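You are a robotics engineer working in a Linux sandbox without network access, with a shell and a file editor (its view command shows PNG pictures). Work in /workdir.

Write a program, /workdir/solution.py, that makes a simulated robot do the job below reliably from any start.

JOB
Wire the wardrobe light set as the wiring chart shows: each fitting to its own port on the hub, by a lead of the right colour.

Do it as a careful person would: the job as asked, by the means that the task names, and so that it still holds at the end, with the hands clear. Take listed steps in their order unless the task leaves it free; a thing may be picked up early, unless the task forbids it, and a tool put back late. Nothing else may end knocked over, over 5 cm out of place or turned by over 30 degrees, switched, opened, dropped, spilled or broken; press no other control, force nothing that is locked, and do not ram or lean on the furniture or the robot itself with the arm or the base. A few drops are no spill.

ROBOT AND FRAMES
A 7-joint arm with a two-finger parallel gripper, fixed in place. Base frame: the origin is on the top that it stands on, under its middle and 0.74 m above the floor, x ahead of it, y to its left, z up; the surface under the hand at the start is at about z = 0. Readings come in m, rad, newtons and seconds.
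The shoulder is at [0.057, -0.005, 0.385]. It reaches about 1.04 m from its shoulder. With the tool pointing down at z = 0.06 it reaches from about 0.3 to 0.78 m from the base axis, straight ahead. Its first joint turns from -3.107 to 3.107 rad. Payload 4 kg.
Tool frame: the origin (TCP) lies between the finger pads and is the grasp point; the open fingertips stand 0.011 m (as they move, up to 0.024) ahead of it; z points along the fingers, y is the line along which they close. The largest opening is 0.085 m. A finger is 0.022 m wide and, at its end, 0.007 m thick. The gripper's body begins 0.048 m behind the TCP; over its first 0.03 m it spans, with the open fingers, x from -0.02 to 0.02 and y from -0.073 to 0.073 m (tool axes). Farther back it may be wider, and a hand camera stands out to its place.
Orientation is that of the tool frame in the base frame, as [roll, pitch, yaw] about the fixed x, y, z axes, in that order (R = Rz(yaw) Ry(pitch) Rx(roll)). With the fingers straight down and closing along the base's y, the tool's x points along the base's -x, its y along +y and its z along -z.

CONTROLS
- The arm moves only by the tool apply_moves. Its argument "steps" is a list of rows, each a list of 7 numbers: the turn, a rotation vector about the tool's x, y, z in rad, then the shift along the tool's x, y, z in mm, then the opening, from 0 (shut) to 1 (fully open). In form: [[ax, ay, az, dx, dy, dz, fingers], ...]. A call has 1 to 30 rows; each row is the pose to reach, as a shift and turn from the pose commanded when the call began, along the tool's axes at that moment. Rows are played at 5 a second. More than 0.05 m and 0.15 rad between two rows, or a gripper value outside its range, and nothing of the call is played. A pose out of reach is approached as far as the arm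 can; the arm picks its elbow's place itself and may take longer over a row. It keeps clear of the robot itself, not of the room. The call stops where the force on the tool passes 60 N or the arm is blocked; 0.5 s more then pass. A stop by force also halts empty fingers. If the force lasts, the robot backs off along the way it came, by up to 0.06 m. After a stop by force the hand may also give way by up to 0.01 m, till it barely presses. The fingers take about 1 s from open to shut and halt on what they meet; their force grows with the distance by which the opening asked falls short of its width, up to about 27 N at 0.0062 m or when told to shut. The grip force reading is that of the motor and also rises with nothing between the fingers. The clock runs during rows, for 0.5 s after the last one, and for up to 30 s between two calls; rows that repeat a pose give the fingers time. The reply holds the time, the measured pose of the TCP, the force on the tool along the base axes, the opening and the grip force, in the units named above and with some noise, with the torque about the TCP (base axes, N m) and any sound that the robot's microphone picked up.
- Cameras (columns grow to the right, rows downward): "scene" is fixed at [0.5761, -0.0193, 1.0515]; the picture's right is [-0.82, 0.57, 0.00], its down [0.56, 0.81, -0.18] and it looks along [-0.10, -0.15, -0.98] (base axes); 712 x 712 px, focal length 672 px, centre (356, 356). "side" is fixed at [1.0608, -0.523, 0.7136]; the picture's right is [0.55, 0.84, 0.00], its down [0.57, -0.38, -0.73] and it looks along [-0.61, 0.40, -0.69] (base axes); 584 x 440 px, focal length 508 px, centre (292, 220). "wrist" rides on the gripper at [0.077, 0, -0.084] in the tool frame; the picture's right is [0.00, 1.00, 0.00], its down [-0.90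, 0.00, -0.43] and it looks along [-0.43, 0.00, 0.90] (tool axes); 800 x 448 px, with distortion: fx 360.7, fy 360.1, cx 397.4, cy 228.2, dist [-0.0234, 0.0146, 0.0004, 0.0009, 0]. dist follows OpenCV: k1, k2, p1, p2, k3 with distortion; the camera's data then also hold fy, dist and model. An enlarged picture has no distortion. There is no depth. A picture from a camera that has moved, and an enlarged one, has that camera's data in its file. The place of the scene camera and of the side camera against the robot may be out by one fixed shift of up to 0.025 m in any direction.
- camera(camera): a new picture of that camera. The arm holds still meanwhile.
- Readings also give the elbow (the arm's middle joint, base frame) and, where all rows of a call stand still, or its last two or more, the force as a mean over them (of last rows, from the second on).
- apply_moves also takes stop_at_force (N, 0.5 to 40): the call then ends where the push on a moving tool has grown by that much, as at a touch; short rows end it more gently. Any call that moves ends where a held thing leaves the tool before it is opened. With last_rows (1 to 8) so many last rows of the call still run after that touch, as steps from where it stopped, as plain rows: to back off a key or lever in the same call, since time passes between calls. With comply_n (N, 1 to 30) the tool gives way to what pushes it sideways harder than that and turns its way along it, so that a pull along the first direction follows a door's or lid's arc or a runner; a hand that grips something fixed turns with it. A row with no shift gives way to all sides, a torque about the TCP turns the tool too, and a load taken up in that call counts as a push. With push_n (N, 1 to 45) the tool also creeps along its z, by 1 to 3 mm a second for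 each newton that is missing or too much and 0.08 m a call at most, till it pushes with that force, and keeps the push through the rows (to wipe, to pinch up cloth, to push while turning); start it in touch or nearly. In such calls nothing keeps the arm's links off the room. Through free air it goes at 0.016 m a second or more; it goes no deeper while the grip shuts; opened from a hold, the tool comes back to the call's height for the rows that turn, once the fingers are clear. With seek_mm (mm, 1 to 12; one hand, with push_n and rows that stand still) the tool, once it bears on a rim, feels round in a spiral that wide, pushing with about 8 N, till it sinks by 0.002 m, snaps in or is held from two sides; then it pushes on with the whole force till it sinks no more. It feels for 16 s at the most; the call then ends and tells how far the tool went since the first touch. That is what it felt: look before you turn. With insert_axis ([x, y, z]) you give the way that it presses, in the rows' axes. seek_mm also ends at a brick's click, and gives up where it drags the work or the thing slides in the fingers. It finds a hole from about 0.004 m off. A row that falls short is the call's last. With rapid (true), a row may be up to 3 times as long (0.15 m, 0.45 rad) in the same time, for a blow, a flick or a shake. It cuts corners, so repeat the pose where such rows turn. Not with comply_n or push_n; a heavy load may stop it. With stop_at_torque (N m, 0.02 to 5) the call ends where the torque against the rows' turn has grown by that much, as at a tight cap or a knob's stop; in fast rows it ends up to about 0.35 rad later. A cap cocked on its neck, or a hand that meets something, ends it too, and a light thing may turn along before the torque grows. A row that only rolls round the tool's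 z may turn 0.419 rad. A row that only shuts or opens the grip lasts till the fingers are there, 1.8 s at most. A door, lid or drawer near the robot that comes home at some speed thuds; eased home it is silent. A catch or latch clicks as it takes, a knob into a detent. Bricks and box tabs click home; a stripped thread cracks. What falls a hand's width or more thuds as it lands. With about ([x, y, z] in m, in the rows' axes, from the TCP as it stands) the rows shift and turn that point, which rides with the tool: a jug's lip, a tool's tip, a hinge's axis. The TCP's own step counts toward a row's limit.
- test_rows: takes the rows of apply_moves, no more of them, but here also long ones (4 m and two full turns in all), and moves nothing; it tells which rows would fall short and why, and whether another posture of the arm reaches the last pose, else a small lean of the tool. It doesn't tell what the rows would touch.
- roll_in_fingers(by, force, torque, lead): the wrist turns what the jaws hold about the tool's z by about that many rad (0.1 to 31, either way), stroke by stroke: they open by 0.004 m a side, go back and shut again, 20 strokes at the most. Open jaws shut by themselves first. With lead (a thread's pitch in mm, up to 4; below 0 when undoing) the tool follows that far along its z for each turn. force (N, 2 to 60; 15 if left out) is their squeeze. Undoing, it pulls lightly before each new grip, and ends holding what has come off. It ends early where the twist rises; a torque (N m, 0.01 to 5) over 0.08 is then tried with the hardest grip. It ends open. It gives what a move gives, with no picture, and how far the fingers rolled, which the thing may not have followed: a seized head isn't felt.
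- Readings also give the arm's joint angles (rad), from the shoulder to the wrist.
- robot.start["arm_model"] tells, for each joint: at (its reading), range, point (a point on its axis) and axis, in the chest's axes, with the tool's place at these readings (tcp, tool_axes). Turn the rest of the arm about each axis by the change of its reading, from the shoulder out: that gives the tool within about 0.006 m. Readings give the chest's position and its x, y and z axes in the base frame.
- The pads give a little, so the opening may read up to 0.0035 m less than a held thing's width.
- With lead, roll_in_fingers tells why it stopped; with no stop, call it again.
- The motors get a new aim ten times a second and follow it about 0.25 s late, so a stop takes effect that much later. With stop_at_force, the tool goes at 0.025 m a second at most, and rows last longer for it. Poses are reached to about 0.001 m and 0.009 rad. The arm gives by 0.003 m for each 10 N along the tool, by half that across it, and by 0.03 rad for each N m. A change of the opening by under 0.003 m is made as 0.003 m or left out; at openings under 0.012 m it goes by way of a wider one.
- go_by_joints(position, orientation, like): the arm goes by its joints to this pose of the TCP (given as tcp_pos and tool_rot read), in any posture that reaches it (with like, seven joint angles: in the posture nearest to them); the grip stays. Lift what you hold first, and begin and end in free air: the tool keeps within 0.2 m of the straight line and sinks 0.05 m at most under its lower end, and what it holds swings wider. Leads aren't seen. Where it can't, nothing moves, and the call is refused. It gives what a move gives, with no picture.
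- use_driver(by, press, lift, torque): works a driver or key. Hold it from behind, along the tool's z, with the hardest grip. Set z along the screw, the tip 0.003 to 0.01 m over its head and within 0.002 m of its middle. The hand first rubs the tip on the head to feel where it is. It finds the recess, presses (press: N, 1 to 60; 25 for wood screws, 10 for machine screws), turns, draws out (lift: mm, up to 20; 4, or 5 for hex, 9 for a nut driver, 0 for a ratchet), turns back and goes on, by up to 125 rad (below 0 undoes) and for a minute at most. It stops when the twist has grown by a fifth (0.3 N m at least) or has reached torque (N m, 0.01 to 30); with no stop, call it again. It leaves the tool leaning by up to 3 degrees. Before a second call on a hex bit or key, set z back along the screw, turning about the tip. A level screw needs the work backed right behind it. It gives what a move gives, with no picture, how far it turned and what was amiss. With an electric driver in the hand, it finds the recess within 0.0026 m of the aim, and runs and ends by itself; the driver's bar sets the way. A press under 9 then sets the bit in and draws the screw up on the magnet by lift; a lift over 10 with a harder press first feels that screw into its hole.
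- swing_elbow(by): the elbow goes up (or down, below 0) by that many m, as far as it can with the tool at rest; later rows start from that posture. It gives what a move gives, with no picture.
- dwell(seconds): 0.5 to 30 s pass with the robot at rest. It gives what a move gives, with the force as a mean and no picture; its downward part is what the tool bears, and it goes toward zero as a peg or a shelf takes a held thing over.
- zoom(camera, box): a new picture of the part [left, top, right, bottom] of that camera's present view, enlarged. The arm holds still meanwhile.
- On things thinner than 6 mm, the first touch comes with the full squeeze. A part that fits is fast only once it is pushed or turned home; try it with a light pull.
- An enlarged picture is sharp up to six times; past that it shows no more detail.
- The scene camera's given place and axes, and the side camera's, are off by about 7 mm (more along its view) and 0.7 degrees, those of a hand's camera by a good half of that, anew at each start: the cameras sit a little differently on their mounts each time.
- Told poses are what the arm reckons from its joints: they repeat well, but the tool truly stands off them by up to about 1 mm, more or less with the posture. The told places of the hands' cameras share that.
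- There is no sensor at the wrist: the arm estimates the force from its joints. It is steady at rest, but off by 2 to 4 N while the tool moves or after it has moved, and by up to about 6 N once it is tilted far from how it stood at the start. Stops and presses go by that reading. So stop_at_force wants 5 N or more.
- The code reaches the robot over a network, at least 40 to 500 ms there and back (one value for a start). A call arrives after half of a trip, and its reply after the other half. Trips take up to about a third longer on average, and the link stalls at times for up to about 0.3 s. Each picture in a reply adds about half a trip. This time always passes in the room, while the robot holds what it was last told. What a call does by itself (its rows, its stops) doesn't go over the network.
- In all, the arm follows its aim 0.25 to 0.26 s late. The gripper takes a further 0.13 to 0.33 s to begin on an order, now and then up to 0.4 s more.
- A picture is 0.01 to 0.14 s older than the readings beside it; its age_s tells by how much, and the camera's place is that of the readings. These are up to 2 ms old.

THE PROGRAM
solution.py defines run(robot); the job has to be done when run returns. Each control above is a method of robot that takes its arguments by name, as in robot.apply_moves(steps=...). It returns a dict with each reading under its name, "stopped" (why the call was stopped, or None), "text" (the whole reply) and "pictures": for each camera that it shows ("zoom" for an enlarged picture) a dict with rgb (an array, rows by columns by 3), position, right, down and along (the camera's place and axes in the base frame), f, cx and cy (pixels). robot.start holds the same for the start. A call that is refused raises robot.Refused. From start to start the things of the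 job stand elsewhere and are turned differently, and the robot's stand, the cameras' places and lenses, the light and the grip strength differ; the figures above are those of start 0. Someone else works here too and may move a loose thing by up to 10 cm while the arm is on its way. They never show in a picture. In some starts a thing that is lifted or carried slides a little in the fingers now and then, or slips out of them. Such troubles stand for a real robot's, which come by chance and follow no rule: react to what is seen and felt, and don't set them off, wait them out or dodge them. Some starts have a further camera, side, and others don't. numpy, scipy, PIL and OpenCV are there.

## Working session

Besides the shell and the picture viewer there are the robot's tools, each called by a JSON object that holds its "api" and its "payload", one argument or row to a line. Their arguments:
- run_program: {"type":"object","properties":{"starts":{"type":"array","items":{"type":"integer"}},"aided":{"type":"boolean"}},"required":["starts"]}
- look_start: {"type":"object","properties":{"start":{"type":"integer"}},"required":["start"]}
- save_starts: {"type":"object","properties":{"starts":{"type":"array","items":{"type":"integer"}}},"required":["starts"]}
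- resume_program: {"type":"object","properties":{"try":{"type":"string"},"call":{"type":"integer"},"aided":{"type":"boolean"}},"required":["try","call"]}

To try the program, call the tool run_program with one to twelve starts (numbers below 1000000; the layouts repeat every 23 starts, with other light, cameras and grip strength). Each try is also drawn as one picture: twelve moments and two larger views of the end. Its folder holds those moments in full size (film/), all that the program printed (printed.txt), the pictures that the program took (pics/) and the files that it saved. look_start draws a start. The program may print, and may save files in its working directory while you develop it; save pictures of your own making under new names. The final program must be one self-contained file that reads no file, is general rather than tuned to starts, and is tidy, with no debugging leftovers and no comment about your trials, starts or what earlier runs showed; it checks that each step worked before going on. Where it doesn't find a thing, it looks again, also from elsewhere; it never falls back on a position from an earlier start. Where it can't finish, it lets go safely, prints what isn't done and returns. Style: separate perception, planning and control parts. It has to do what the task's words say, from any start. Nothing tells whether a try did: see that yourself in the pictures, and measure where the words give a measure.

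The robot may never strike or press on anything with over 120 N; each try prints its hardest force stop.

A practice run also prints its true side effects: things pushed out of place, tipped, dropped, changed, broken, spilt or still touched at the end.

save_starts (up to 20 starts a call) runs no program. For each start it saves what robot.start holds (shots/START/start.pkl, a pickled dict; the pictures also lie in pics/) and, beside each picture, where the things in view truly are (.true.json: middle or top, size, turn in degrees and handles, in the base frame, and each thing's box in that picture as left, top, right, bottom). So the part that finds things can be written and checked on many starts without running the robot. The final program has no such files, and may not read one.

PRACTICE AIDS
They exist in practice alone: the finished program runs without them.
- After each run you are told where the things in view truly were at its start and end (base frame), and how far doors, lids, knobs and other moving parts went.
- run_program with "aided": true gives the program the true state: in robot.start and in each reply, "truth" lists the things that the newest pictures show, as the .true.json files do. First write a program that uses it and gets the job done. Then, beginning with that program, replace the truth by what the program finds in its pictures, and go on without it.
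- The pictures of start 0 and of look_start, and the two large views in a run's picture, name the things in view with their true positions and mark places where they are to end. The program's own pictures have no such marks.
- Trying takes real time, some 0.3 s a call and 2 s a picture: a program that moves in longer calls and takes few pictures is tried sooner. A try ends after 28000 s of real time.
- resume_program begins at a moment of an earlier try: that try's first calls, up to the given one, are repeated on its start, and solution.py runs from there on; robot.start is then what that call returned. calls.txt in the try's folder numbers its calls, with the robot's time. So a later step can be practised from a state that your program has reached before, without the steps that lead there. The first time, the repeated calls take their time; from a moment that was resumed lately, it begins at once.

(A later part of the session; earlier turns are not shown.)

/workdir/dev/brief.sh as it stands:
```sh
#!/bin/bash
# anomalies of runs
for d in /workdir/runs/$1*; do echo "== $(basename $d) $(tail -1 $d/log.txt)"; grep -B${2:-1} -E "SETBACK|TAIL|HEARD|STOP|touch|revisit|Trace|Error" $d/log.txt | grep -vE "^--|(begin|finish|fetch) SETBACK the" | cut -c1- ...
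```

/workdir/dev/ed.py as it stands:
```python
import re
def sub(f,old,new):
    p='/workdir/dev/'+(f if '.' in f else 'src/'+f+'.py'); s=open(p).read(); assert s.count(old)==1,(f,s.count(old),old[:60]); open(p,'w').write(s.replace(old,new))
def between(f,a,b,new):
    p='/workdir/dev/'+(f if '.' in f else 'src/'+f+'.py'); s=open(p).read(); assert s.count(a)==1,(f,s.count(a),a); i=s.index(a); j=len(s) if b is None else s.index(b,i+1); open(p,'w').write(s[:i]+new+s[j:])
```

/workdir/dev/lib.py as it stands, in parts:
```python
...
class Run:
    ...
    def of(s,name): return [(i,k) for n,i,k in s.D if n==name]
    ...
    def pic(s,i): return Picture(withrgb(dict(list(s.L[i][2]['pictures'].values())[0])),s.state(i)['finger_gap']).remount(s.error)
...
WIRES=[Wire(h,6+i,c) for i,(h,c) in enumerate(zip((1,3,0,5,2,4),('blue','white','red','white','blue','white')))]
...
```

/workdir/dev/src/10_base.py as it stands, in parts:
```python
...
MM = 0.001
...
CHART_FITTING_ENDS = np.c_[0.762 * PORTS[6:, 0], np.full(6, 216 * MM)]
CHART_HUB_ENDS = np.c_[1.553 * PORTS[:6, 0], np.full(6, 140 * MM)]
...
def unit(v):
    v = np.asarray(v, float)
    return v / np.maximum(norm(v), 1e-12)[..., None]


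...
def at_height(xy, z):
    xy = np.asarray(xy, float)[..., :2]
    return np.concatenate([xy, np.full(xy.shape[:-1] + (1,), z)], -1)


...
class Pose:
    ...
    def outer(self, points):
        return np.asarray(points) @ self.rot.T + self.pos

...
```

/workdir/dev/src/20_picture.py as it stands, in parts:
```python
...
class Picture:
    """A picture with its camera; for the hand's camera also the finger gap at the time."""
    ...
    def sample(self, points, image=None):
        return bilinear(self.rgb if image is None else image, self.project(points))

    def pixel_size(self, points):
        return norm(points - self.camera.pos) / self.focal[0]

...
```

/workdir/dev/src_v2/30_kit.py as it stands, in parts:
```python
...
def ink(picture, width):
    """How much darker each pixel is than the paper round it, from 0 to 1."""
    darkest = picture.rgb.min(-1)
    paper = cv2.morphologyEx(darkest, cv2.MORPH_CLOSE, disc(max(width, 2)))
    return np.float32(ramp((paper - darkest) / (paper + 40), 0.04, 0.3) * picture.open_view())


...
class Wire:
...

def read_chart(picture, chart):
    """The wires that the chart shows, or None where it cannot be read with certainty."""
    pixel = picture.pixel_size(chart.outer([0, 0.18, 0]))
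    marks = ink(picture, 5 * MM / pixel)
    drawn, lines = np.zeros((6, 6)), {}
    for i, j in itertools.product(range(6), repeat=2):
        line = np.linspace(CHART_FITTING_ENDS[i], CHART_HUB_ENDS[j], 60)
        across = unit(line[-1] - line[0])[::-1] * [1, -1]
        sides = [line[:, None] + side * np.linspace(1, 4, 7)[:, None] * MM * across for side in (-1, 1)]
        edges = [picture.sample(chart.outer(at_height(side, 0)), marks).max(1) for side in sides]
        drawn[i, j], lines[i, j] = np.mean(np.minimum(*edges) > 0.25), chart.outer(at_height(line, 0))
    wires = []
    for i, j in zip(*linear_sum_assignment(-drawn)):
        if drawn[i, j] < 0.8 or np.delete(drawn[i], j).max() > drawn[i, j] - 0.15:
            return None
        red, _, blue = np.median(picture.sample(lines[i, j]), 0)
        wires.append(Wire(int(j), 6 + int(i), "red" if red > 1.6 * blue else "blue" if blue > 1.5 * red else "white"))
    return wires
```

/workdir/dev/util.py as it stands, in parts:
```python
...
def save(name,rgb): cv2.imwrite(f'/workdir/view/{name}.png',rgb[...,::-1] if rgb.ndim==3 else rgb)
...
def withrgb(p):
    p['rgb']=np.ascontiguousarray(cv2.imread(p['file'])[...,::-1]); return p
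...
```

{"api": "run_program", "payload": {
  "starts": [12,13,18,19,20,21,22,23,25,33,38,29]
}}

```text
start 12: the program ran to its end; ended at 1233 s after 556 calls; force stops 0; side effects: none; picture: runs/016_start12/film.png
truly, at the start (base frame, m): blue lead middle [0.182, -0.235, 0.002]; blue plug middle [0.128, -0.137, 0.006], turned 18.0 degrees; blue plug middle [0.17, -0.124, 0.006], turned 18.0 degrees; white lead middle [0.406, -0.167, 0.002]; white plug middle [0.296, -0.153, 0.006], turned 71.0 degrees; white plug middle [0.31, -0.111, 0.006], turned 71.0 degrees; red lead middle [0.47, -0.109, 0.002]; red plug middle [0.377, -0.047, 0.006], turned 45.0 degrees; red plug middle [0.408, -0.016, 0.006], turned 45.0 degrees; white lead middle [0.693, 0.167, 0.002]; white plug middle [0.586, 0.196, 0.006], turned 64.0 degrees; white plug middle [0.605, 0.235, 0.006], turned 64.0 degrees; blue lead middle [0.735, 0.262, 0.002]; blue plug middle [0.628, 0.292, 0.006], turned 63.0 degrees; blue plug middle [0.648, 0.331, 0.006], turned 63.0 degrees; white lead middle [0.793, 0.334, 0.002]
truly, at the end (base frame, m): blue lead middle [0.546, 0.136, 0.035]; blue plug middle [0.512, 0.28, 0.076], turned 45.0 degrees; blue plug middle [0.457, 0.099, 0.032], turned 45.0 degrees; white lead middle [0.589, 0.186, 0.028]; white plug middle [0.567, 0.336, 0.076], turned 45.0 degrees; white plug middle [0.505, 0.147, 0.032], turned 45.0 degrees; red lead middle [0.471, 0.044, 0.035]; red plug middle [0.377, 0.146, 0.075], turned 45.0 degrees; red plug middle [0.409, 0.051, 0.032], turned 45.0 degrees; white lead middle [0.439, 0.019, 0.028]; white plug middle [0.307, 0.075, 0.076], turned 45.0 degrees; white plug middle [0.481, 0.123, 0.032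], turned 45.0 degrees; blue lead middle [0.388, -0.034, 0.031]; blue plug middle [0.247, 0.015, 0.076], turned 45.0 degrees; blue plug middle [0.434, 0.074, 0.032], turned 45.0 degrees; white lead middle [0.559, 0.14, 0.043]
Done: every fitting is wired to its port.

start 13: the program ran to its end; ended at 1335 s after 647 calls; force stops 0; side effects: none; picture: runs/016_start13/film.png
truly, at the start (base frame, m): blue lead middle [0.891, 0.246, 0.002]; blue plug middle [0.9, 0.134, 0.006], turned 173.0 degrees; blue plug middle [0.856, 0.14, 0.006], turned 173.0 degrees; white lead middle [0.835, 0.351, 0.002]; white plug middle [0.812, 0.243, 0.006], turned 157.0 degrees; white plug middle [0.772, 0.26, 0.006], turned 157.0 degrees; red lead middle [0.658, 0.429, 0.002]; red plug middle [0.624, 0.323, 0.006], turned 151.0 degrees; red plug middle [0.585, 0.345, 0.006], turned 151.0 degrees; white lead middle [0.376, 0.401, 0.002]; white plug middle [0.429, 0.304, 0.006], turned -162.0 degrees; white plug middle [0.387, 0.291, 0.006], turned -163.0 degrees; blue lead middle [0.185, 0.405, 0.002]; blue plug middle [0.217, 0.298, 0.006], turned -175.0 degrees; blue plug middle [0.173, 0.294, 0.006], turned -175.0 degrees; white lead middle [0.046, 0.392, 0.002]
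truly, at the end (base frame, m): blue lead middle [0.633, 0.277, 0.025]; blue plug middle [0.541, 0.254, 0.032], turned 0.0 degrees; blue plug middle [0.715, 0.164, 0.076], turned 173.0 degrees; white lead middle [0.452, 0.294, 0.038]; white plug middle [0.425, 0.164, 0.076], turned -178.0 degrees; white plug middle [0.405, 0.254, 0.032], turned -180.0 degrees; red lead middle [0.506, 0.276, 0.043]; red plug middle [0.575, 0.254, 0.033], turned 0.0 degrees; red plug middle [0.53, 0.163, 0.075], turned 0.0 degrees; white lead middle [0.328, 0.295, 0.028]; white plug middle [0.439, 0.253, 0.032], turned -180.0 degrees; white plug middle [0.262, 0.164, 0.076], turned 180.0 degrees; blue lead middle [0.399, 0.297, 0.029]; blue plug middle [0.507, 0.253, 0.032], turned -179.0 degrees; blue plug middle [0.34, 0.164, 0.075], turned 180.0 degrees; white lead middle [0.554, 0.294, 0.031]
Setback: the fingers met something on the way down.
Done: every fitting is wired to its port.

start 18: the program ran to its end; ended at 1506 s after 650 calls; force stops 0; side effects: none; picture: runs/016_start18/film.png
truly, at the start (base frame, m): blue lead middle [0.799, -0.319, 0.002]; blue plug middle [0.794, -0.43, 0.006], turned 166.0 degrees; blue plug middle [0.752, -0.42, 0.006], turned 166.0 degrees; white lead middle [0.729, -0.189, 0.002]; white plug middle [0.729, -0.3, 0.006], turned 169.0 degrees; white plug middle [0.686, -0.292, 0.006], turned 169.0 degrees; red lead middle [0.596, -0.142, 0.002]; red plug middle [0.611, -0.253, 0.006], turned 176.0 degrees; red plug middle [0.567, -0.25, 0.006], turned 176.0 degrees; white lead middle [0.327, -0.128, 0.002]; white plug middle [0.335, -0.239, 0.006], turned 173.0 degrees; white plug middle [0.291, -0.233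, 0.006], turned 173.0 degrees; blue lead middle [0.208, -0.12, 0.002]; blue plug middle [0.171, -0.225, 0.006], turned 149.0 degrees; blue plug middle [0.133, -0.202, 0.006], turned 149.0 degrees; white lead middle [0.067, -0.31, 0.002]
truly, at the end (base frame, m): blue lead middle [0.578, -0.261, 0.036]; blue plug middle [0.665, -0.387, 0.076], turned 0.0 degrees; blue plug middle [0.491, -0.297, 0.032], turned 180.0 degrees; white lead middle [0.513, -0.257, 0.032]; white plug middle [0.58, -0.387, 0.075], turned 0.0 degrees; white plug middle [0.423, -0.297, 0.032], turned 180.0 degrees; red lead middle [0.534, -0.266, 0.047]; red plug middle [0.525, -0.297, 0.032], turned 180.0 degrees; red plug middle [0.48, -0.387, 0.076], turned 180.0 degrees; white lead middle [0.282, -0.254, 0.028]; white plug middle [0.389, -0.297, 0.032], turned -180.0 degrees; white plug middle [0.212, -0.386, 0.076], turned 179.0 degrees; blue lead middle [0.36, -0.259, 0.033]; blue plug middle [0.457, -0.296, 0.032], turned -180.0 degrees; blue plug middle [0.29, -0.386, 0.076], turned 2.0 degrees; white lead middle [0.399, -0.257, 0.039]
Setback: the fingers met something on the way down.
Done: every fitting is wired to its port.

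start 19: the program ran to its end; ended at 1378 s after 604 calls; force stops 0; side effects: none; picture: runs/016_start19/film.png
truly, at the start (base frame, m): blue lead middle [0.329, 0.791, 0.002]; blue plug middle [0.438, 0.815, 0.006], turned -89.0 degrees; blue plug middle [0.439, 0.771, 0.006], turned -89.0 degrees; white lead middle [0.13, 0.685, 0.002]; white plug middle [0.241, 0.68, 0.006], turned -104.0 degrees; white plug middle [0.23, 0.637, 0.006], turned -104.0 degrees; red lead middle [0.154, 0.507, 0.002]; red plug middle [0.248, 0.566, 0.006], turned -69.0 degrees; red plug middle [0.264, 0.525, 0.006], turned -69.0 degrees; white lead middle [0.156, 0.182, 0.002]; white plug middle [0.247, 0.246, 0.006], turned -66.0 degrees; white plug middle [0.265, 0.206, 0.006], turned -66.0 degrees; blue lead middle [0.205, 0.139, 0.004]; blue plug middle [0.306, 0.169, 0.009], turned -89.0 degrees; blue plug middle [0.321, 0.126, 0.006], turned -89.0 degrees; white lead middle [0.368, 0.156, 0.002]
truly, at the end (base frame, m): blue lead middle [0.269, 0.586, 0.036]; blue plug middle [0.387, 0.665, 0.076], turned 89.0 degrees; blue plug middle [0.297, 0.491, 0.032], turned -90.0 degrees; white lead middle [0.253, 0.523, 0.028]; white plug middle [0.387, 0.58, 0.076], turned -90.0 degrees; white plug middle [0.297, 0.423, 0.032], turned -90.0 degrees; red lead middle [0.252, 0.47, 0.035]; red plug middle [0.387, 0.48, 0.075], turned -90.0 degrees; red plug middle [0.297, 0.525, 0.032], turned 90.0 degrees; white lead middle [0.255, 0.278, 0.028]; white plug middle [0.297, 0.389, 0.032], turned -90.0 degrees; white plug middle [0.386, 0.212, 0.075], turned -90.0 degrees; blue lead middle [0.27, 0.346, 0.038]; blue plug middle [0.387, 0.29, 0.075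], turned 90.0 degrees; blue plug middle [0.297, 0.457, 0.032], turned -90.0 degrees; white lead middle [0.252, 0.402, 0.041]
Done: every fitting is wired to its port.

start 20: the program ran to its end; ended at 1356 s after 595 calls; force stops 0; side effects: none; picture: runs/016_start20/film.png
truly, at the start (base frame, m): blue lead middle [0.269, -0.316, 0.002]; blue plug middle [0.201, -0.227, 0.006], turned 26.0 degrees; blue plug middle [0.241, -0.208, 0.006], turned 26.0 degrees; white lead middle [0.346, -0.225, 0.002]; white plug middle [0.306, -0.122, 0.006], turned 10.0 degrees; white plug middle [0.349, -0.114, 0.006], turned 10.0 degrees; red lead middle [0.518, -0.097, 0.002]; red plug middle [0.406, -0.092, 0.006], turned 76.0 degrees; red plug middle [0.417, -0.049, 0.006], turned 76.0 degrees; white lead middle [0.666, 0.122, 0.002]; white plug middle [0.584, 0.198, 0.006], turned 36.0 degrees; white plug middle [0.62, 0.224, 0.006], turned 36.0 degrees; blue lead middle [0.721, 0.228, 0.002]; blue plug middle [0.638, 0.302, 0.006], turned 37.0 degrees; blue plug middle [0.674, 0.329, 0.006], turned 37.0 degrees; white lead middle [0.727, 0.433, 0.002]
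truly, at the end (base frame, m): blue lead middle [0.38, -0.027, 0.034]; blue plug middle [0.433, 0.074, 0.032], turned 45.0 degrees; blue plug middle [0.247, 0.015, 0.076], turned 44.0 degrees; white lead middle [0.523, 0.109, 0.036]; white plug middle [0.529, 0.171, 0.032], turned -134.0 degrees; white plug middle [0.451, 0.22, 0.076], turned -136.0 degrees; red lead middle [0.476, 0.077, 0.041]; red plug middle [0.409, 0.051, 0.032], turned -135.0 degrees; red plug middle [0.377, 0.146, 0.075], turned -135.0 degrees; white lead middle [0.439, 0.019, 0.028]; white plug middle [0.307, 0.075, 0.076], turned 45.0 degrees; white plug middle [0.481, 0.123, 0.032], turned 45.0 degrees; blue lead middle [0.541, 0.136, 0.031]; blue plug middle [0.512, 0.28, 0.076], turned 45.0 degrees; blue plug middle [0.458, 0.098, 0.032], turned 45.0 degrees; white lead middle [0.588, 0.187, 0.029]
Done: every fitting is wired to its port.

start 21: the program ran to its end; ended at 1412 s after 592 calls; force stops 0; side effects: none; picture: runs/016_start21/film.png
truly, at the start (base frame, m): blue lead middle [0.301, -0.318, 0.002]; blue plug middle [0.223, -0.239, 0.006], turned 33.0 degrees; blue plug middle [0.259, -0.215, 0.006], turned 33.0 degrees; white lead middle [0.381, -0.125, 0.002]; white plug middle [0.271, -0.11, 0.006], turned 71.0 degrees; white plug middle [0.285, -0.068, 0.006], turned 71.0 degrees; red lead middle [0.545, -0.084, 0.002]; red plug middle [0.46, -0.012, 0.006], turned 38.0 degrees; red plug middle [0.495, 0.016, 0.006], turned 38.0 degrees; white lead middle [0.659, 0.154, 0.002]; white plug middle [0.586, 0.238, 0.006], turned 30.0 degrees; white plug middle [0.624, 0.26, 0.006], turned 30.0 degrees; blue lead middle [0.799, 0.238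, 0.004]; blue plug middle [0.69, 0.254, 0.006], turned 66.0 degrees; blue plug middle [0.709, 0.312, 0.006], turned 59.0 degrees; white lead middle [0.8, 0.274, 0.004]
truly, at the end (base frame, m): blue lead middle [0.555, 0.139, 0.033]; blue plug middle [0.457, 0.099, 0.032], turned 46.0 degrees; blue plug middle [0.512, 0.28, 0.076], turned -134.0 degrees; white lead middle [0.589, 0.202, 0.029]; white plug middle [0.506, 0.146, 0.032], turned 46.0 degrees; white plug middle [0.567, 0.335, 0.076], turned 45.0 degrees; red lead middle [0.475, 0.089, 0.045]; red plug middle [0.409, 0.051, 0.032], turned 46.0 degrees; red plug middle [0.377, 0.146, 0.075], turned 45.0 degrees; white lead middle [0.439, 0.02, 0.028]; white plug middle [0.307, 0.075, 0.076], turned 45.0 degrees; white plug middle [0.481, 0.123, 0.032], turned 45.0 degrees; blue lead middle [0.388, -0.034, 0.031]; blue plug middle [0.247, 0.015, 0.076], turned 45.0 degrees; blue plug middle [0.433, 0.074, 0.032], turned 45.0 degrees; white lead middle [0.561, 0.126, 0.051]
Done: every fitting is wired to its port.

start 22: the program ran to its end; ended at 1403 s after 650 calls; force stops 0; side effects: none; picture: runs/016_start22/film.png
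truly, at the start (base frame, m): blue lead middle [0.326, 0.743, 0.002]; blue plug middle [0.417, 0.806, 0.006], turned -66.0 degrees; blue plug middle [0.435, 0.766, 0.006], turned -66.0 degrees; white lead middle [0.14, 0.636, 0.004]; white plug middle [0.243, 0.677, 0.005], turned -80.0 degrees; white plug middle [0.251, 0.633, 0.006], turned -80.0 degrees; red lead middle [0.238, 0.638, 0.006]; red plug middle [0.352, 0.648, 0.006], turned -114.0 degrees; red plug middle [0.335, 0.608, 0.005], turned -114.0 degrees; white lead middle [0.19, 0.252, 0.002]; white plug middle [0.283, 0.266, 0.006], turned -68.0 degrees; white plug middle [0.3, 0.225, 0.006], turned -68.0 degrees; blue lead middle [0.12, 0.229, 0.002]; blue plug middle [0.227, 0.197, 0.006], turned -118.0 degrees; blue plug middle [0.206, 0.159, 0.006], turned -118.0 degrees; white lead middle [0.3, 0.038, 0.002]
truly, at the end (base frame, m): blue lead middle [0.256, 0.595, 0.03]; blue plug middle [0.297, 0.491, 0.032], turned 90.0 degrees; blue plug middle [0.387, 0.665, 0.076], turned -92.0 degrees; white lead middle [0.254, 0.278, 0.03]; white plug middle [0.297, 0.389, 0.032], turned -89.0 degrees; white plug middle [0.387, 0.212, 0.075], turned -90.0 degrees; red lead middle [0.265, 0.458, 0.039]; red plug middle [0.386, 0.48, 0.075], turned -90.0 degrees; red plug middle [0.297, 0.525, 0.032], turned -90.0 degrees; white lead middle [0.274, 0.532, 0.029]; white plug middle [0.297, 0.423, 0.032], turned -90.0 degrees; white plug middle [0.387, 0.58, 0.075], turned -90.0 degrees; blue lead middle [0.254, 0.351, 0.027]; blue plug middle [0.296, 0.457, 0.032], turned -90.0 degrees; blue plug middle [0.386, 0.29, 0.076], turned -91.0 degrees; white lead middle [0.254, 0.403, 0.036]
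Setback: the fingers met something on the way down.
Done: every fitting is wired to its port.

start 23: the program ran to its end; ended at 1308 s after 543 calls; force stops 0; side effects: none; picture: runs/016_start23/film.png
truly, at the start (base frame, m): blue lead middle [0.738, -0.147, 0.003]; blue plug middle [0.771, -0.255, 0.006], turned -175.0 degrees; blue plug middle [0.707, -0.258, 0.006], turned 171.0 degrees; white lead middle [0.701, -0.24, 0.002]; white plug middle [0.755, -0.337, 0.006], turned -164.0 degrees; white plug middle [0.713, -0.35, 0.006], turned -164.0 degrees; red lead middle [0.507, -0.139, 0.002]; red plug middle [0.581, -0.223, 0.006], turned -150.0 degrees; red plug middle [0.543, -0.245, 0.006], turned -150.0 degrees; white lead middle [0.254, -0.148, 0.002]; white plug middle [0.246, -0.259, 0.006], turned 165.0 degrees; white plug middle [0.203, -0.247, 0.006], turned 165.0 degrees; blue lead middle [0.154, -0.228, 0.002]; blue plug middle [0.182, -0.336, 0.006], turned -177.0 degrees; blue plug middle [0.138, -0.339, 0.006], turned -177.0 degrees; white lead middle [-0.026, -0.2, 0.002]
truly, at the end (base frame, m): blue lead middle [0.6, -0.254, 0.029]; blue plug middle [0.665, -0.386, 0.076], turned -180.0 degrees; blue plug middle [0.491, -0.296, 0.032], turned 180.0 degrees; white lead middle [0.395, -0.251, 0.035]; white plug middle [0.355, -0.297, 0.032], turned 1.0 degrees; white plug middle [0.374, -0.386, 0.075], turned -178.0 degrees; red lead middle [0.46, -0.26, 0.031]; red plug middle [0.48, -0.387, 0.076], turned 0.0 degrees; red plug middle [0.525, -0.297, 0.032], turned 0.0 degrees; white lead middle [0.275, -0.258, 0.023]; white plug middle [0.389, -0.297, 0.032], turned -180.0 degrees; white plug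 middle [0.211, -0.387, 0.074], turned -178.0 degrees; blue lead middle [0.35, -0.254, 0.028]; blue plug middle [0.457, -0.297, 0.032], turned -180.0 degrees; blue plug middle [0.29, -0.387, 0.075], turned 180.0 degrees; white lead middle [0.525, -0.266, 0.033]
Done: every fitting is wired to its port.

start 25: the program ran to its end; ended at 1423 s after 636 calls; force stops 0; side effects: none; picture: runs/016_start25/film.png
truly, at the start (base frame, m): blue lead middle [0.828, 0.213, 0.002]; blue plug middle [0.902, 0.129, 0.006], turned -150.0 degrees; blue plug middle [0.864, 0.107, 0.006], turned -150.0 degrees; white lead middle [0.755, 0.415, 0.002]; white plug middle [0.8, 0.313, 0.006], turned -167.0 degrees; white plug middle [0.757, 0.304, 0.006], turned -167.0 degrees; red lead middle [0.64, 0.419, 0.002]; red plug middle [0.648, 0.307, 0.006], turned 172.0 degrees; red plug middle [0.604, 0.313, 0.006], turned 172.0 degrees; white lead middle [0.393, 0.435, 0.002]; white plug middle [0.44, 0.335, 0.006], turned -166.0 degrees; white plug middle [0.398, 0.324, 0.006], turned -166.0 degrees; blue lead middle [0.306, 0.351, 0.002]; blue plug middle [0.296, 0.24, 0.006], turned 163.0 degrees; blue plug middle [0.253, 0.252, 0.006], turned 163.0 degrees; white lead middle [0.036, 0.39, 0.002]
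truly, at the end (base frame, m): blue lead middle [0.631, 0.283, 0.032]; blue plug middle [0.715, 0.163, 0.076], turned 0.0 degrees; blue plug middle [0.541, 0.253, 0.032], turned 0.0 degrees; white lead middle [0.442, 0.293, 0.029]; white plug middle [0.425, 0.163, 0.076], turned -176.0 degrees; white plug middle [0.405, 0.254, 0.032], turned -179.0 degrees; red lead middle [0.56, 0.297, 0.034]; red plug middle [0.53, 0.163, 0.076], turned -179.0 degrees; red plug middle [0.575, 0.253, 0.032], turned -180.0 degrees; white lead middle [0.342, 0.28, 0.027]; white plug middle [0.262, 0.163, 0.076], turned -180.0 degrees; white plug middle [0.439, 0.253, 0.032], turned -180.0 degrees; blue lead middle [0.399, 0.295, 0.027]; blue plug middle [0.507, 0.253, 0.032], turned -180.0 degrees; blue plug middle [0.34, 0.164, 0.075], turned -180.0 degrees; white lead middle [0.575, 0.283, 0.034]
Setback: the fingers met something on the way down.
Done: every fitting is wired to its port.

start 33: the program ran to its end; ended at 1228 s after 565 calls; force stops 0; side effects: none; picture: runs/016_start33/film.png
truly, at the start (base frame, m): blue lead middle [0.758, -0.478, 0.002]; blue plug middle [0.67, -0.547, 0.006], turned 117.0 degrees; blue plug middle [0.65, -0.508, 0.006], turned 117.0 degrees; white lead middle [0.79, -0.281, 0.002]; white plug middle [0.716, -0.364, 0.006], turned 127.0 degrees; white plug middle [0.69, -0.329, 0.006], turned 127.0 degrees; red lead middle [0.69, -0.143, 0.002]; red plug middle [0.589, -0.191, 0.006], turned 104.0 degrees; red plug middle [0.578, -0.148, 0.006], turned 104.0 degrees; white lead middle [0.421, 0.105, 0.002]; white plug middle [0.399, -0.003, 0.006], turned 158.0 degrees; white plug middle [0.359, 0.013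, 0.006], turned 158.0 degrees; blue lead middle [0.31, 0.144, 0.002]; blue plug middle [0.296, 0.033, 0.006], turned 161.0 degrees; blue plug middle [0.255, 0.047, 0.006], turned 162.0 degrees; white lead middle [0.344, 0.215, 0.003]
truly, at the end (base frame, m): blue lead middle [0.429, -0.084, 0.036]; blue plug middle [0.467, -0.179, 0.032], turned -45.0 degrees; blue plug middle [0.285, -0.125, 0.076], turned -45.0 degrees; white lead middle [0.355, -0.035, 0.038]; white plug middle [0.23, -0.07, 0.075], turned -46.0 degrees; white plug middle [0.419, -0.131, 0.032], turned 135.0 degrees; red lead middle [0.51, -0.158, 0.032]; red plug middle [0.42, -0.259, 0.075], turned -46.0 degrees; red plug middle [0.515, -0.227, 0.032], turned 135.0 degrees; white lead middle [0.529, -0.185, 0.03]; white plug middle [0.443, -0.155, 0.032], turned 135.0 degrees; white plug middle [0.491, -0.329, 0.076], turned 134.0 degrees; blue lead middle [0.534, -0.25, 0.054]; blue plug middle [0.55, -0.39, 0.076], turned -44.0 degrees; blue plug middle [0.491, -0.203, 0.032], turned 135.0 degrees; white lead middle [0.453, -0.111, 0.035]
Done: every fitting is wired to its port.

start 38: the program ran to its end; ended at 1636 s after 742 calls; force stops 0; side effects: none; picture: runs/016_start38/film.png
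truly, at the start (base frame, m): blue lead middle [0.187, 0.467, 0.002]; blue plug middle [0.298, 0.483, 0.006], turned -93.0 degrees; blue plug middle [0.295, 0.439, 0.006], turned -93.0 degrees; white lead middle [0.296, 0.356, 0.002]; white plug middle [0.387, 0.42, 0.006], turned -66.0 degrees; white plug middle [0.404, 0.38, 0.006], turned -66.0 degrees; red lead middle [0.176, 0.28, 0.002]; red plug middle [0.287, 0.273, 0.006], turned -105.0 degrees; red plug middle [0.275, 0.231, 0.006], turned -105.0 degrees; white lead middle [0.201, -0.109, 0.002]; white plug middle [0.306, -0.072, 0.006], turned -82.0 degrees; white plug middle [0.312, -0.115, 0.006], turned -82.0 degrees; blue lead middle [0.211, -0.225, 0.002]; blue plug middle [0.314, -0.183, 0.006], turned -79.0 degrees; blue plug middle [0.323, -0.226, 0.006], turned -79.0 degrees; white lead middle [0.254, -0.364, 0.002]
truly, at the end (base frame, m): blue lead middle [0.187, 0.467, 0.002]; blue plug middle [0.298, 0.483, 0.006], turned -93.0 degrees; blue plug middle [0.295, 0.439, 0.006], turned -93.0 degrees; white lead middle [0.268, 0.234, 0.026]; white plug middle [0.296, 0.141, 0.032], turned -90.0 degrees; white plug middle [0.387, 0.315, 0.076], turned -90.0 degrees; red lead middle [0.266, 0.197, 0.039]; red plug middle [0.386, 0.13, 0.075], turned -92.0 degrees; red plug middle [0.297, 0.175, 0.032], turned -90.0 degrees; white lead middle [0.269, -0.057, 0.025]; white plug middle [0.385, -0.138, 0.075], turned -90.0 degrees; white plug middle [0.297, 0.039, 0.032], turned -90.0 degrees; blue lead middle [0.253, 0.0, 0.029]; blue plug middle [0.296, 0.107, 0.032], turned -90.0 degrees; blue plug middle [0.387, -0.06, 0.076], turned -90.0 degrees; white lead middle [0.256, 0.163, 0.027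]
Setback: the arm has no way on from here.
Setback: no lead that is needed can be reached.
Setback: no lead that is needed can be reached.
Setback: no lead that is needed can be reached.
Setback: no lead that is needed can be reached.
Setback: no lead that is needed can be reached.
Setback: no lead that is needed can be reached.
Setback: no lead that is needed can be reached.
Setback: no lead that is needed can be reached.
Setback: no lead that is needed can be reached.
Not done: DRAWER to 3 (white).

start 29: the program ran to its end; ended at 1072 s after 523 calls; force stops 0; side effects: none; picture: runs/016_start29/film.png
truly, at the start (base frame, m): blue lead middle [0.824, -0.375, 0.002]; blue plug middle [0.778, -0.477, 0.006], turned 144.0 degrees; blue plug middle [0.742, -0.451, 0.006], turned 144.0 degrees; white lead middle [0.818, -0.285, 0.003]; white plug middle [0.748, -0.372, 0.006], turned 131.0 degrees; white plug middle [0.722, -0.339, 0.006], turned 133.0 degrees; red lead middle [0.741, -0.287, 0.003]; red plug middle [0.651, -0.354, 0.005], turned 118.0 degrees; red plug middle [0.633, -0.313, 0.006], turned 115.0 degrees; white lead middle [0.609, -0.005, 0.002]; white plug middle [0.548, -0.097, 0.006], turned 135.0 degrees; white plug middle [0.517, -0.066, 0.006], turned 135.0 degrees; blue lead middle [0.374, 0.081, 0.002]; blue plug middle [0.335, -0.024, 0.006], turned 148.0 degrees; blue plug middle [0.298, 0.0, 0.006], turned 148.0 degrees; white lead middle [0.425, 0.184, 0.002]
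truly, at the end (base frame, m): blue lead middle [0.634, -0.243, 0.052]; blue plug middle [0.622, -0.389, 0.076], turned -47.0 degrees; blue plug middle [0.562, -0.203, 0.032], turned 135.0 degrees; white lead middle [0.428, -0.033, 0.037]; white plug middle [0.301, -0.07, 0.075], turned -46.0 degrees; white plug middle [0.49, -0.131, 0.032], turned 135.0 degrees; red lead middle [0.575, -0.154, 0.034]; red plug middle [0.586, -0.227, 0.032], turned 135.0 degrees; red plug middle [0.49, -0.259, 0.075], turned 135.0 degrees; white lead middle [0.608, -0.206, 0.035]; white plug middle [0.514, -0.155, 0.032], turned 134.0 degrees; white plug middle [0.561, -0.33, 0.075], turned 135.0 degrees; blue lead middle [0.5, -0.084, 0.033]; blue plug middle [0.538, -0.179, 0.032], turned 135.0 degrees; blue plug middle [0.356, -0.125, 0.075], turned -44.0 degrees; white lead middle [0.469, -0.062, 0.032]
Done: every fitting is wired to its port.
```

```bash
cd /workdir/dev; grep -E "\] (read|chart)" ../runs/016_start38/log.txt; grep -h "\] read" ../runs/01[456]*/log.txt | cut -d' ' -f3- | sort | uniq -c; python - <<'E'
from lib import *
R=Run('016_start38'); i,k=R.of('chart')[-1]; p=R.pic(i); save('m',cv2.resize(np.uint8(p.rgb),None,fx=1.5,fy=1.5)); print(R.L[i][:2])
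E
./brief.sh 016 1 170 | grep -v -E "posture False|go_by_joints|no lead that" | head -70
```

```text
[17 56s] chart [-0.0836  0.1698  0.    ] 0.94
[17 56s] read 1w 3w 0r 5w 2b 4w
     26 read 1b 3w 0r 5w 2b 4w
      1 read 1w 3w 0r 5w 2b 4w
      5 read None
('camera', {'camera': 'wrist'})
== 016_start12 [556 1651s] END
== 016_start13 [644 1919s] END
[264 791s] scene 1 w-285,-18:132? w338,-122:364 w-326,0:52?
[380 1134s] scene 1 b162,-210:316
[386 1149s] piece blue True [0.328  0.4525 0.005 ] moved [ 0.5  0.7 -0.5] axis [-0.9655  0.2599 -0.0135] clutter 0.05
[392 1154s] take SETBACK the fingers met something on the way down
== 016_start18 [649 1989s] END
[87 315s] gap [] 7.4 [-0.014  0.005]
[87 315s] touch [-2.4  0.3 18.8]
[178 580s] gap [] 6.8 [-0.003  0.028]
[178 580s] touch [-2.4  0.5 18.9]
[217 663s] piece red False [ 0.6024 -0.0617  0.0018] moved [-0.  -2.1  0. ] axis [0.9988 0.0485 0.    ] clutter 0.01
[223 670s] take SETBACK the fingers met something on the way down
[414 1228s] gap [] 7.5 [-0.003  0.023]
[414 1228s] touch [-3.4  0.1 20.4]
[432 1262s] scene 1 b19,-292:372
[608 1916s] gap [] 6.5 [0.001 0.023]
[608 1916s] touch [-3.1  0.2 17.8]
[616 1937s] gap [] 8.9 [-0.009  0.004]
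[616 1937s] touch [-4.1  0.2 19.3]
== 016_start19 [602 1858s] END
[178 545s] scene 2 w354,150:368 w40,-218:356 w314,170:368 w233,-42:148? w192,-60:128?
[570 1783s] gap [] 7.3 [-0.012  0.   ]
[570 1783s] touch [-3.  -0.  18.5]
== 016_start20 [595 1875s] END
[135 433s] press 0.0072 [-0.2, 0.2, 0.2] F[2, -17, 1] s0 | [-0.7, 0.4, 0.6] F[3, -19, 0] s0 | [-0.8, 2.5, 0.3] F[3, -21, 0] s1 | [-0.5, 2.6, 0.2] F[-1, 1, 0] s1
[137 437s] TAIL
== 016_start21 [592 1863s] END
== 016_start22 [649 1956s] END
[373 1112s] piece blue True [0.1522 0.6253 0.0062] moved [-0.5 -1.2  0.7] axis [ 0.2561  0.9656 -0.0455] clutter 0.06
[379 1117s] take SETBACK the fingers met something on the way down
[426 1235s] scene 5 r342,131:368 r403,194:368 b-13,-204:368 b-80,-187:368 w374,99:360x1.4 w335,79:360x1.4
== 016_start23 [537 1820s] END
[245 891s] press 0.0072 [-0.0, -0.0, 0.2] F[-1, 1, 2] s1
[247 895s] TAIL
[251 901s] scene 1 w44,-260:352
== 016_start25 [636 1919s] END
[327 981s] piece blue False [0.7899 0.2827 0.0018] moved [ 0.2 -0.6  0. ] axis [0.9504 0.3109 0.    ] clutter 0.00
[333 989s] take SETBACK the fingers met something on the way down
== 016_start29 [523 1539s] END
== 016_start33 [565 1748s] END
[207 667s] press 0.0078 [0.1, 0.1, 0.2] F[0, -16, 0] s0 | [-0.1, 0.1, 0.3] F[2, -21, 0] s0 | [0.2, 1.2, 0.4] F[0, -23, 1] s0 | [0.0, 3.4, 0.1] F[1, -26, 0] s1 | [0.0, 3.4
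[209 670s] TAIL
== 016_start38 [742 2003s] END
[48 140s] took pitch 0.12 gap 0.0109 [-3.3  0.  19.6] z 0.0264 [-0.2  0.5  1. ] cost 10.0
[486 1396s] scene 9 b-347,-11:376 b-391,-8:372
[517 1463s] scene 9 b-392,-11:364 b-348,-14:364
[549 1537s] scene 8 b-349,-13:368 b-393,-11:364
[581 1606s] scene 9 b-394,-13:364 b-349,-15:364 b165,56:20?
[608 1668s] scene 7 b-349,-15:360 b-393,-12:364
[644 1782s] scene 9 b-348,-14:364 b-392,-11:368 w227,73:336x2.2
[673 1858s] scene 8 b-393,-12:364 b-349,-14:364 b6,-21:20?
[706 1928s] scene 9 b-349,-15:364 b-391,-11:364
[740 2000s] scene 9 b-347,-12:368 b-392,-10:372
```

View /workdir/view/m.png

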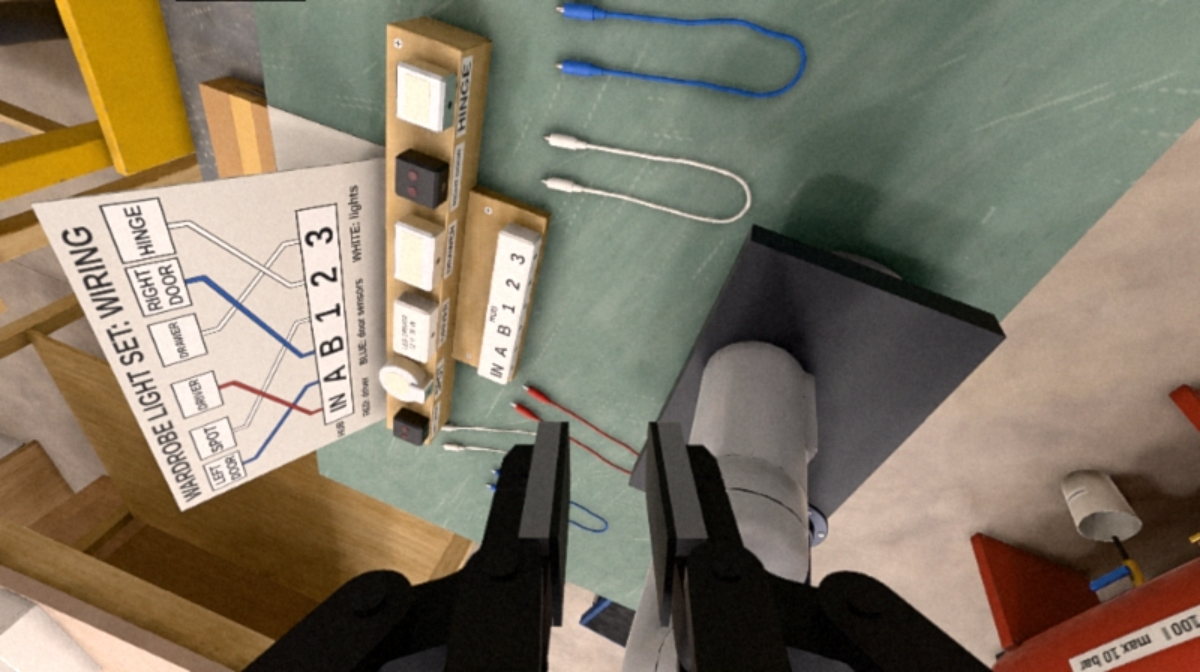

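```bash
cd /workdir/dev; cat > e8.py <<'E'
from ed import *
between('30_kit','def read_chart(picture, chart):',None,'''def drawn_colour(strip):
    """The colour of a line, from a strip of the picture with the line down its middle; None where it is unclear."""
    colours = np.log(np.median(strip, 0) + 10)
    tints = colours[:, 2] - colours[:, 0]
    tint = tints[len(tints) // 2] - tints[[0, -1]].mean()
    return "white" if abs(tint) < 0.1 else "blue" if tint > 0.25 else "red" if tint < -0.25 else None


def read_chart(picture, chart):
    """The wires that the chart shows, or None where it cannot be read with certainty."""
    def strip(fitting, hub, offsets, image=None):
        line = np.linspace(CHART_FITTING_ENDS[fitting], CHART_HUB_ENDS[hub], 60)
        across = unit(line[-1] - line[0])[::-1] * [1, -1]
        return picture.sample(chart.outer(at_height(line[:, None] + MM * np.outer(offsets, across), 0)), image)

    def inked(fitting, hub):
        edges = [strip(fitting, hub, side * np.linspace(1, 4, 7), marks).max(1) for side in (-1, 1)]
        return np.mean(np.minimum(*edges) > 0.25)

    marks = ink(picture, 5 * MM / picture.pixel_size(chart.outer([0, 0.18, 0])))
    drawn = np.array([[inked(fitting, hub) for hub in range(6)] for fitting in range(6)])
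    wires = []
    for fitting, hub in zip(*linear_sum_assignment(-drawn)):
        colour = drawn_colour(strip(fitting, hub, [-10, 0, 10]))
        if colour is None or drawn[fitting, hub] < max(0.8, np.delete(drawn[fitting], hub).max() + 0.15):
            return None
        wires.append(Wire(int(hub), 6 + int(fitting), colour))
    return wires


''')
sub('30_kit','''    """The colour of a line, from a strip of the picture with the line down its middle; None where it is unclear."""
    colours = np.log(np.median(strip, 0) + 10)
    tints = colours[:, 2] - colours[:, 0]
    tint = tints[len(tints) // 2] - tints[[0, -1]].mean()
''','''    """The colour of a line, from pixels on it and on the paper beside it; None where it is unclear."""
    red, _, blue = np.log((np.median(line, (0, 1)) + 10) / (np.median(paper, (0, 1)) + 10))
    tint = blue - red
''')
sub('30_kit','def drawn_colour(strip):','def drawn_colour(line, paper):')
sub('30_kit','drawn_colour(strip(fitting, hub, [-10, 0, 10]))','drawn_colour(strip(fitting, hub, [0]), strip(fitting, hub, [-10, 10]))')
E
python e8.py; python - <<'E'
from lib import *
import lib,os
out=[]
f=lib.drawn_colour
def g(l,p):
    r,_,b=np.log((np.median(l,(0,1))+10)/(np.median(p,(0,1))+10)); out.append(round(float(b-r),2)); return f(l,p)
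lib.drawn_colour=g
for d in sorted(glob.glob('/workdir/runs/01[456]*')):
    R=Run(os.path.basename(d)); i,k=R.of('chart')[-1]; cam=R.L[i][1]['camera']
    p=R.pic(i) if cam=='wrist' else Picture(withrgb(dict(R.L[i][2]['pictures']['scene']))); out.clear()
    print(R.name,cam,len(R.of('chart')),read_chart(p,Pose(*k['chart']))==WIRES,out)
E
```

```text
014_start1 wrist 1 True [0.82, 0.06, -1.08, 0.06, 1.13, 0.06]
014_start3 wrist 5 True [0.89, 0.04, -0.79, 0.05, 0.85, 0.04]
014_start5 wrist 1 True [0.78, 0.06, -1.04, 0.06, 1.16, 0.06]
015_start10 wrist 1 True [0.51, 0.05, -0.62, 0.05, 0.78, 0.06]
015_start11 wrist 1 True [0.74, 0.05, -1.02, 0.05, 1.25, 0.05]
015_start14 wrist 1 True [1.18, 0.03, -1.18, 0.03, 1.26, 0.02]
015_start15 wrist 1 True [0.4, -0.0, -0.72, 0.01, 0.76, 0.02]
015_start16 wrist 1 True [1.24, 0.05, -1.17, 0.04, 1.17, 0.05]
015_start17 wrist 1 True [0.76, 0.06, -1.06, 0.07, 1.26, 0.06]
015_start2 wrist 1 True [0.73, 0.06, -0.93, 0.06, 0.94, 0.06]
015_start4 wrist 1 True [1.24, 0.05, -1.16, 0.04, 0.91, 0.05]
015_start6 scene 2 True [1.09, 0.04, -1.08, 0.04, 1.08, 0.04]
015_start7 wrist 1 True [0.97, 0.07, -1.11, 0.06, 1.34, 0.06]
015_start8 wrist 1 True [0.59, 0.04, -0.76, 0.04, 1.04, 0.05]
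015_start9 wrist 1 True [0.94, 0.06, -1.09, 0.06, 1.3, 0.06]
016_start12 wrist 1 True [0.84, 0.07, -1.05, 0.06, 0.99, 0.07]
016_start13 wrist 1 True [1.01, 0.04, -1.13, 0.05, 1.18, 0.05]
016_start18 wrist 1 True [1.02, 0.06, -1.17, 0.06, 1.23, 0.06]
016_start19 wrist 1 True [0.9, 0.07, -1.01, 0.09, 1.3, 0.09]
016_start20 wrist 1 True [0.58, 0.06, -0.87, 0.06, 0.86, 0.06]
016_start21 wrist 1 True [0.96, 0.03, -1.16, 0.05, 1.17, 0.05]
016_start22 wrist 1 False [0.49, 0.04, -1.11, 0.09, 1.18, 0.1]
016_start23 wrist 1 True [1.0, 0.05, -1.21, 0.06, 1.18, 0.06]
016_start25 wrist 1 True [1.0, 0.08, -1.19, 0.09, 1.13, 0.09]
016_start29 wrist 1 True [0.95, 0.04, -1.04, 0.04, 1.05, 0.04]
016_start33 wrist 1 True [0.59, 0.06, -0.69, 0.06, 0.86, 0.06]
016_start38 wrist 1 True [0.4, 0.03, -0.6, 0.05, 0.88, 0.06]
```

```bash
cd /workdir/runs; s(){ echo "== $1"; awk -F'[][ ]' -v a=$2 -v b=$3 '$2>=a && $2<=b' $1/log.txt | cut -c1-330; }; s 016_start20 112 138; s 016_start23 222 248; s 016_start33 182 210; s 016_start18 78 104;  s 016_start18 598 632; s 016_start38 36 50
```

```text
== 016_start20
[113 400s] wiggle None [ 0.3 -1.   0.6] F [  0.8 -10.6   2.3]
[114 402s] gap [] 3.9 [0.004 0.032]
[120 411s] press 0.0108 [0.0, 0.8, 0.8] F[3, -11, -1] s0 | [0.0, 1.0, 0.8] F[2, -13, -1] s0 | [0.1, 1.4, 0.7] F[3, -14, 2] s0 | [0.2, 2.5, 0.9] F[3, -18, 2] s0 | [0.1, 2.7, 1.0] F[4, -25, 2] s0 | [0.1, 2.7, 1.1] F[0, -2, -3] s0
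[123 414s] gap ['body'] 3.2 [-0.011 -0.03 ]
[131 426s] wiggle None [ 0.2 -0.9  0.8] F [  1.5 -15.4   0.8]
[135 433s] press 0.0072 [-0.2, 0.2, 0.2] F[2, -17, 1] s0 | [-0.7, 0.4, 0.6] F[3, -19, 0] s0 | [-0.8, 2.5, 0.3] F[3, -21, 0] s1 | [-0.5, 2.6, 0.2] F[-1, 1, 0] s1
[137 437s] TAIL
[138 438s] gap ['body'] 0.3 [ 0.002 -0.069]
[138 438s] DID finish [3, 7] 
== 016_start23
[227 850s] held [-4.3 -0.  21.3] 0.241 -> [-4.7 -0.4 21. ] 0.345
[227 850s] line_up 1 roll 0.00 hole [0.1 0.3 0.2]
[229 859s] wiggle None [-0.3 -0.8 -1.6] F [ -2.3 -11.    0.8]
[230 860s] gap [] 5.2 [-0.001 -0.008]
[236 873s] press 0.0108 [-0.1, 0.9, -1.2] F[0, -14, 4] s0 | [-0.1, 2.0, -2.0] F[-2, -18, 0] s0 | [-0.0, 5.2, -1.2] F[0, -20, 2] s0 | [-0.0, 5.2, -1.2] F[1, -27, 1] s0 | [-0.0, 5.3, -1.2] F[1, -33, 1] s0 | [-0.0, 5.2, -1.2] F[-2, 0, 2] s0
[239 876s] gap ['body'] 1.5 [-0.004  0.04 ]
[244 889s] wiggle None [-0.7 -0.3 -0.6] F [  0.9 -15.    1.4]
[245 891s] press 0.0072 [-0.0, -0.0, 0.2] F[-1, 1, 2] s1
[247 895s] TAIL
[248 895s] gap ['body'] -0.3 [0.021 0.063]
[248 895s] DID begin [2, 3, 4, 10, 11] 
== 016_start33
[186 635s] wiggle None [ 0.6 -1.8  0.9] F [ -1.2 -10.1   1.1]
[187 636s] gap [] 3.5 [-0.007  0.016]
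[193 647s] press 0.0107 [-0.1, 0.8, 0.5] F[-4, -11, -2] s0 | [-0.1, 1.4, 0.6] F[-4, -16, -2] s0 | [-0.4, 2.1, 0.5] F[-4, -20, -3] s0 | [-0.1, 2.5, 0.8] F[-5, -24, -3] s0 | [-0.2, 2.6, 1.0] F[-3, -26, -2] s0 | [-0.3, 2.8, 1.3] F[-3, -1, 0] s0
[196 650s] gap ['body'] 1.6 [-0.005 -0.029]
[202 659s] wiggle None [ 0.2 -1.8  0.5] F [  1. -14.   0.]
[207 667s] press 0.0078 [0.1, 0.1, 0.2] F[0, -16, 0] s0 | [-0.1, 0.1, 0.3] F[2, -21, 0] s0 | [0.2, 1.2, 0.4] F[0, -23, 1] s0 | [0.0, 3.4, 0.1] F[1, -26, 0] s1 | [0.0, 3.4, 0.1] F[-1, 0, 0] s1
[209 670s] TAIL
[210 670s] gap ['body'] -1.6 [-0.02 -0.02]
[210 670s] DID finish [1, 3, 6, 7] 
== 016_start18
[81 301s] held [-2.2  0.  19.2] -0.007 -> [-2.6  0.3 19. ] -0.001
[81 301s] line_up HINGE roll 0.00 hole [-0.3  0.5  0.6]
[86 314s] wiggle None [ 0.2 -4.4  0.3] F [  0.9 -17.7   2.7]
[87 315s] gap [] 7.4 [-0.014  0.005]
[87 315s] touch [-2.4  0.3 18.8]
[89 320s] held [-2.4  0.3 18.8] -0.001 -> [-2.4 -0.  18.8] -0.003
[89 320s] line_up HINGE roll 0.00 hole [-0.3  0.5  0.6]
[94 333s] wiggle None [ 0.3 -1.1  1.5] F [  0.9 -13.9   3.4]
[95 334s] gap [] 2.9 [0.002 0.052]
[99 342s] press 0.0109 [0.0, 1.3, 1.3] F[1, -13, -2] s0 | [-0.1, 1.9, 1.4] F[1, -19, 1] s0 | [-0.1, 5.1, 1.1] F[1, -21, -1] s1 | [-0.1, 5.3, 1.1] F[-1, -1, -3] s1
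[102 346s] gap ['body'] -0.6 [0.012 0.01 ]
[102 346s] DID finish [4, 11] 
== 016_start18
[598 1847s] took pitch 0.00 gap 0.0109 [-3.2 -0.  18.2] z 0.0253 [-0.2  0.2  0.3] cost 2.0
[602 1900s] held [-3.2 -0.  18.2] 0.002 -> [-3.4  0.2 18.1] 0.011
[602 1900s] line_up DRIVER roll 0.00 hole [ 0. -0.  0.]
[607 1915s] wiggle None [ 0.7 -4.3  1.4] F [  3.4 -16.1   3.9]
[608 1916s] gap [] 6.5 [0.001 0.023]
[608 1916s] touch [-3.1  0.2 17.8]
[610 1921s] held [-3.1  0.2 17.8] 0.011 -> [-2.8  0.2 18. ] 0.003
[610 1922s] line_up DRIVER roll 0.00 hole [ 0. -0.  0.]
[615 1936s] wiggle None [-0.6 -5.9  0.7] F [  2.2 -17.7   4.8]
[616 1937s] gap [] 8.9 [-0.009  0.004]
[616 1937s] touch [-4.1  0.2 19.3]
[618 1941s] held [-4.1  0.2 19.3] 0.003 -> [-4.1  0.4 19.3] 0.031
[618 1941s] line_up DRIVER roll 0.00 hole [ 0. -0.  0.]
[623 1955s] wiggle None [ 0.7 -0.7  1.2] F [  3.5 -13.6   4.9]
[624 1956s] gap [] 2.4 [-0.     0.043]
[629 1966s] press 0.0109 [-0.1, 0.9, 1.0] F[4, -15, 2] s0 | [0.1, 1.7, 1.1] F[3, -18, 2] s0 | [0.0, 4.1, 0.9] F[3, -21, 3] s0 | [0.3, 5.7, 0.7] F[3, -26, 3] s1 | [0.3, 5.6, 0.7] F[0, -1, -1] s1
[632 1970s] gap ['body'] -1.7 [-0.008  0.021]
[632 1970s] DID finish [0, 1, 2, 3, 4, 5, 6, 7, 8, 9, 10, 11] 
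== 016_start38
[37 130s] posture True [-1.2   0.34 -1.39  1.64 -2.81 -1.57 -0.07]
[41 134s] piece white True [ 0.3059 -0.0712  0.0065] moved [ 1.4 -0.3  1. ] axis [ 0.9885  0.1497 -0.0194] clutter 0.00
[48 140s] took pitch 0.12 gap 0.0109 [-3.3  0.  19.6] z 0.0264 [-0.2  0.5  1. ] cost 10.0
[48 140s] begin SETBACK the arm has no way on from here
```

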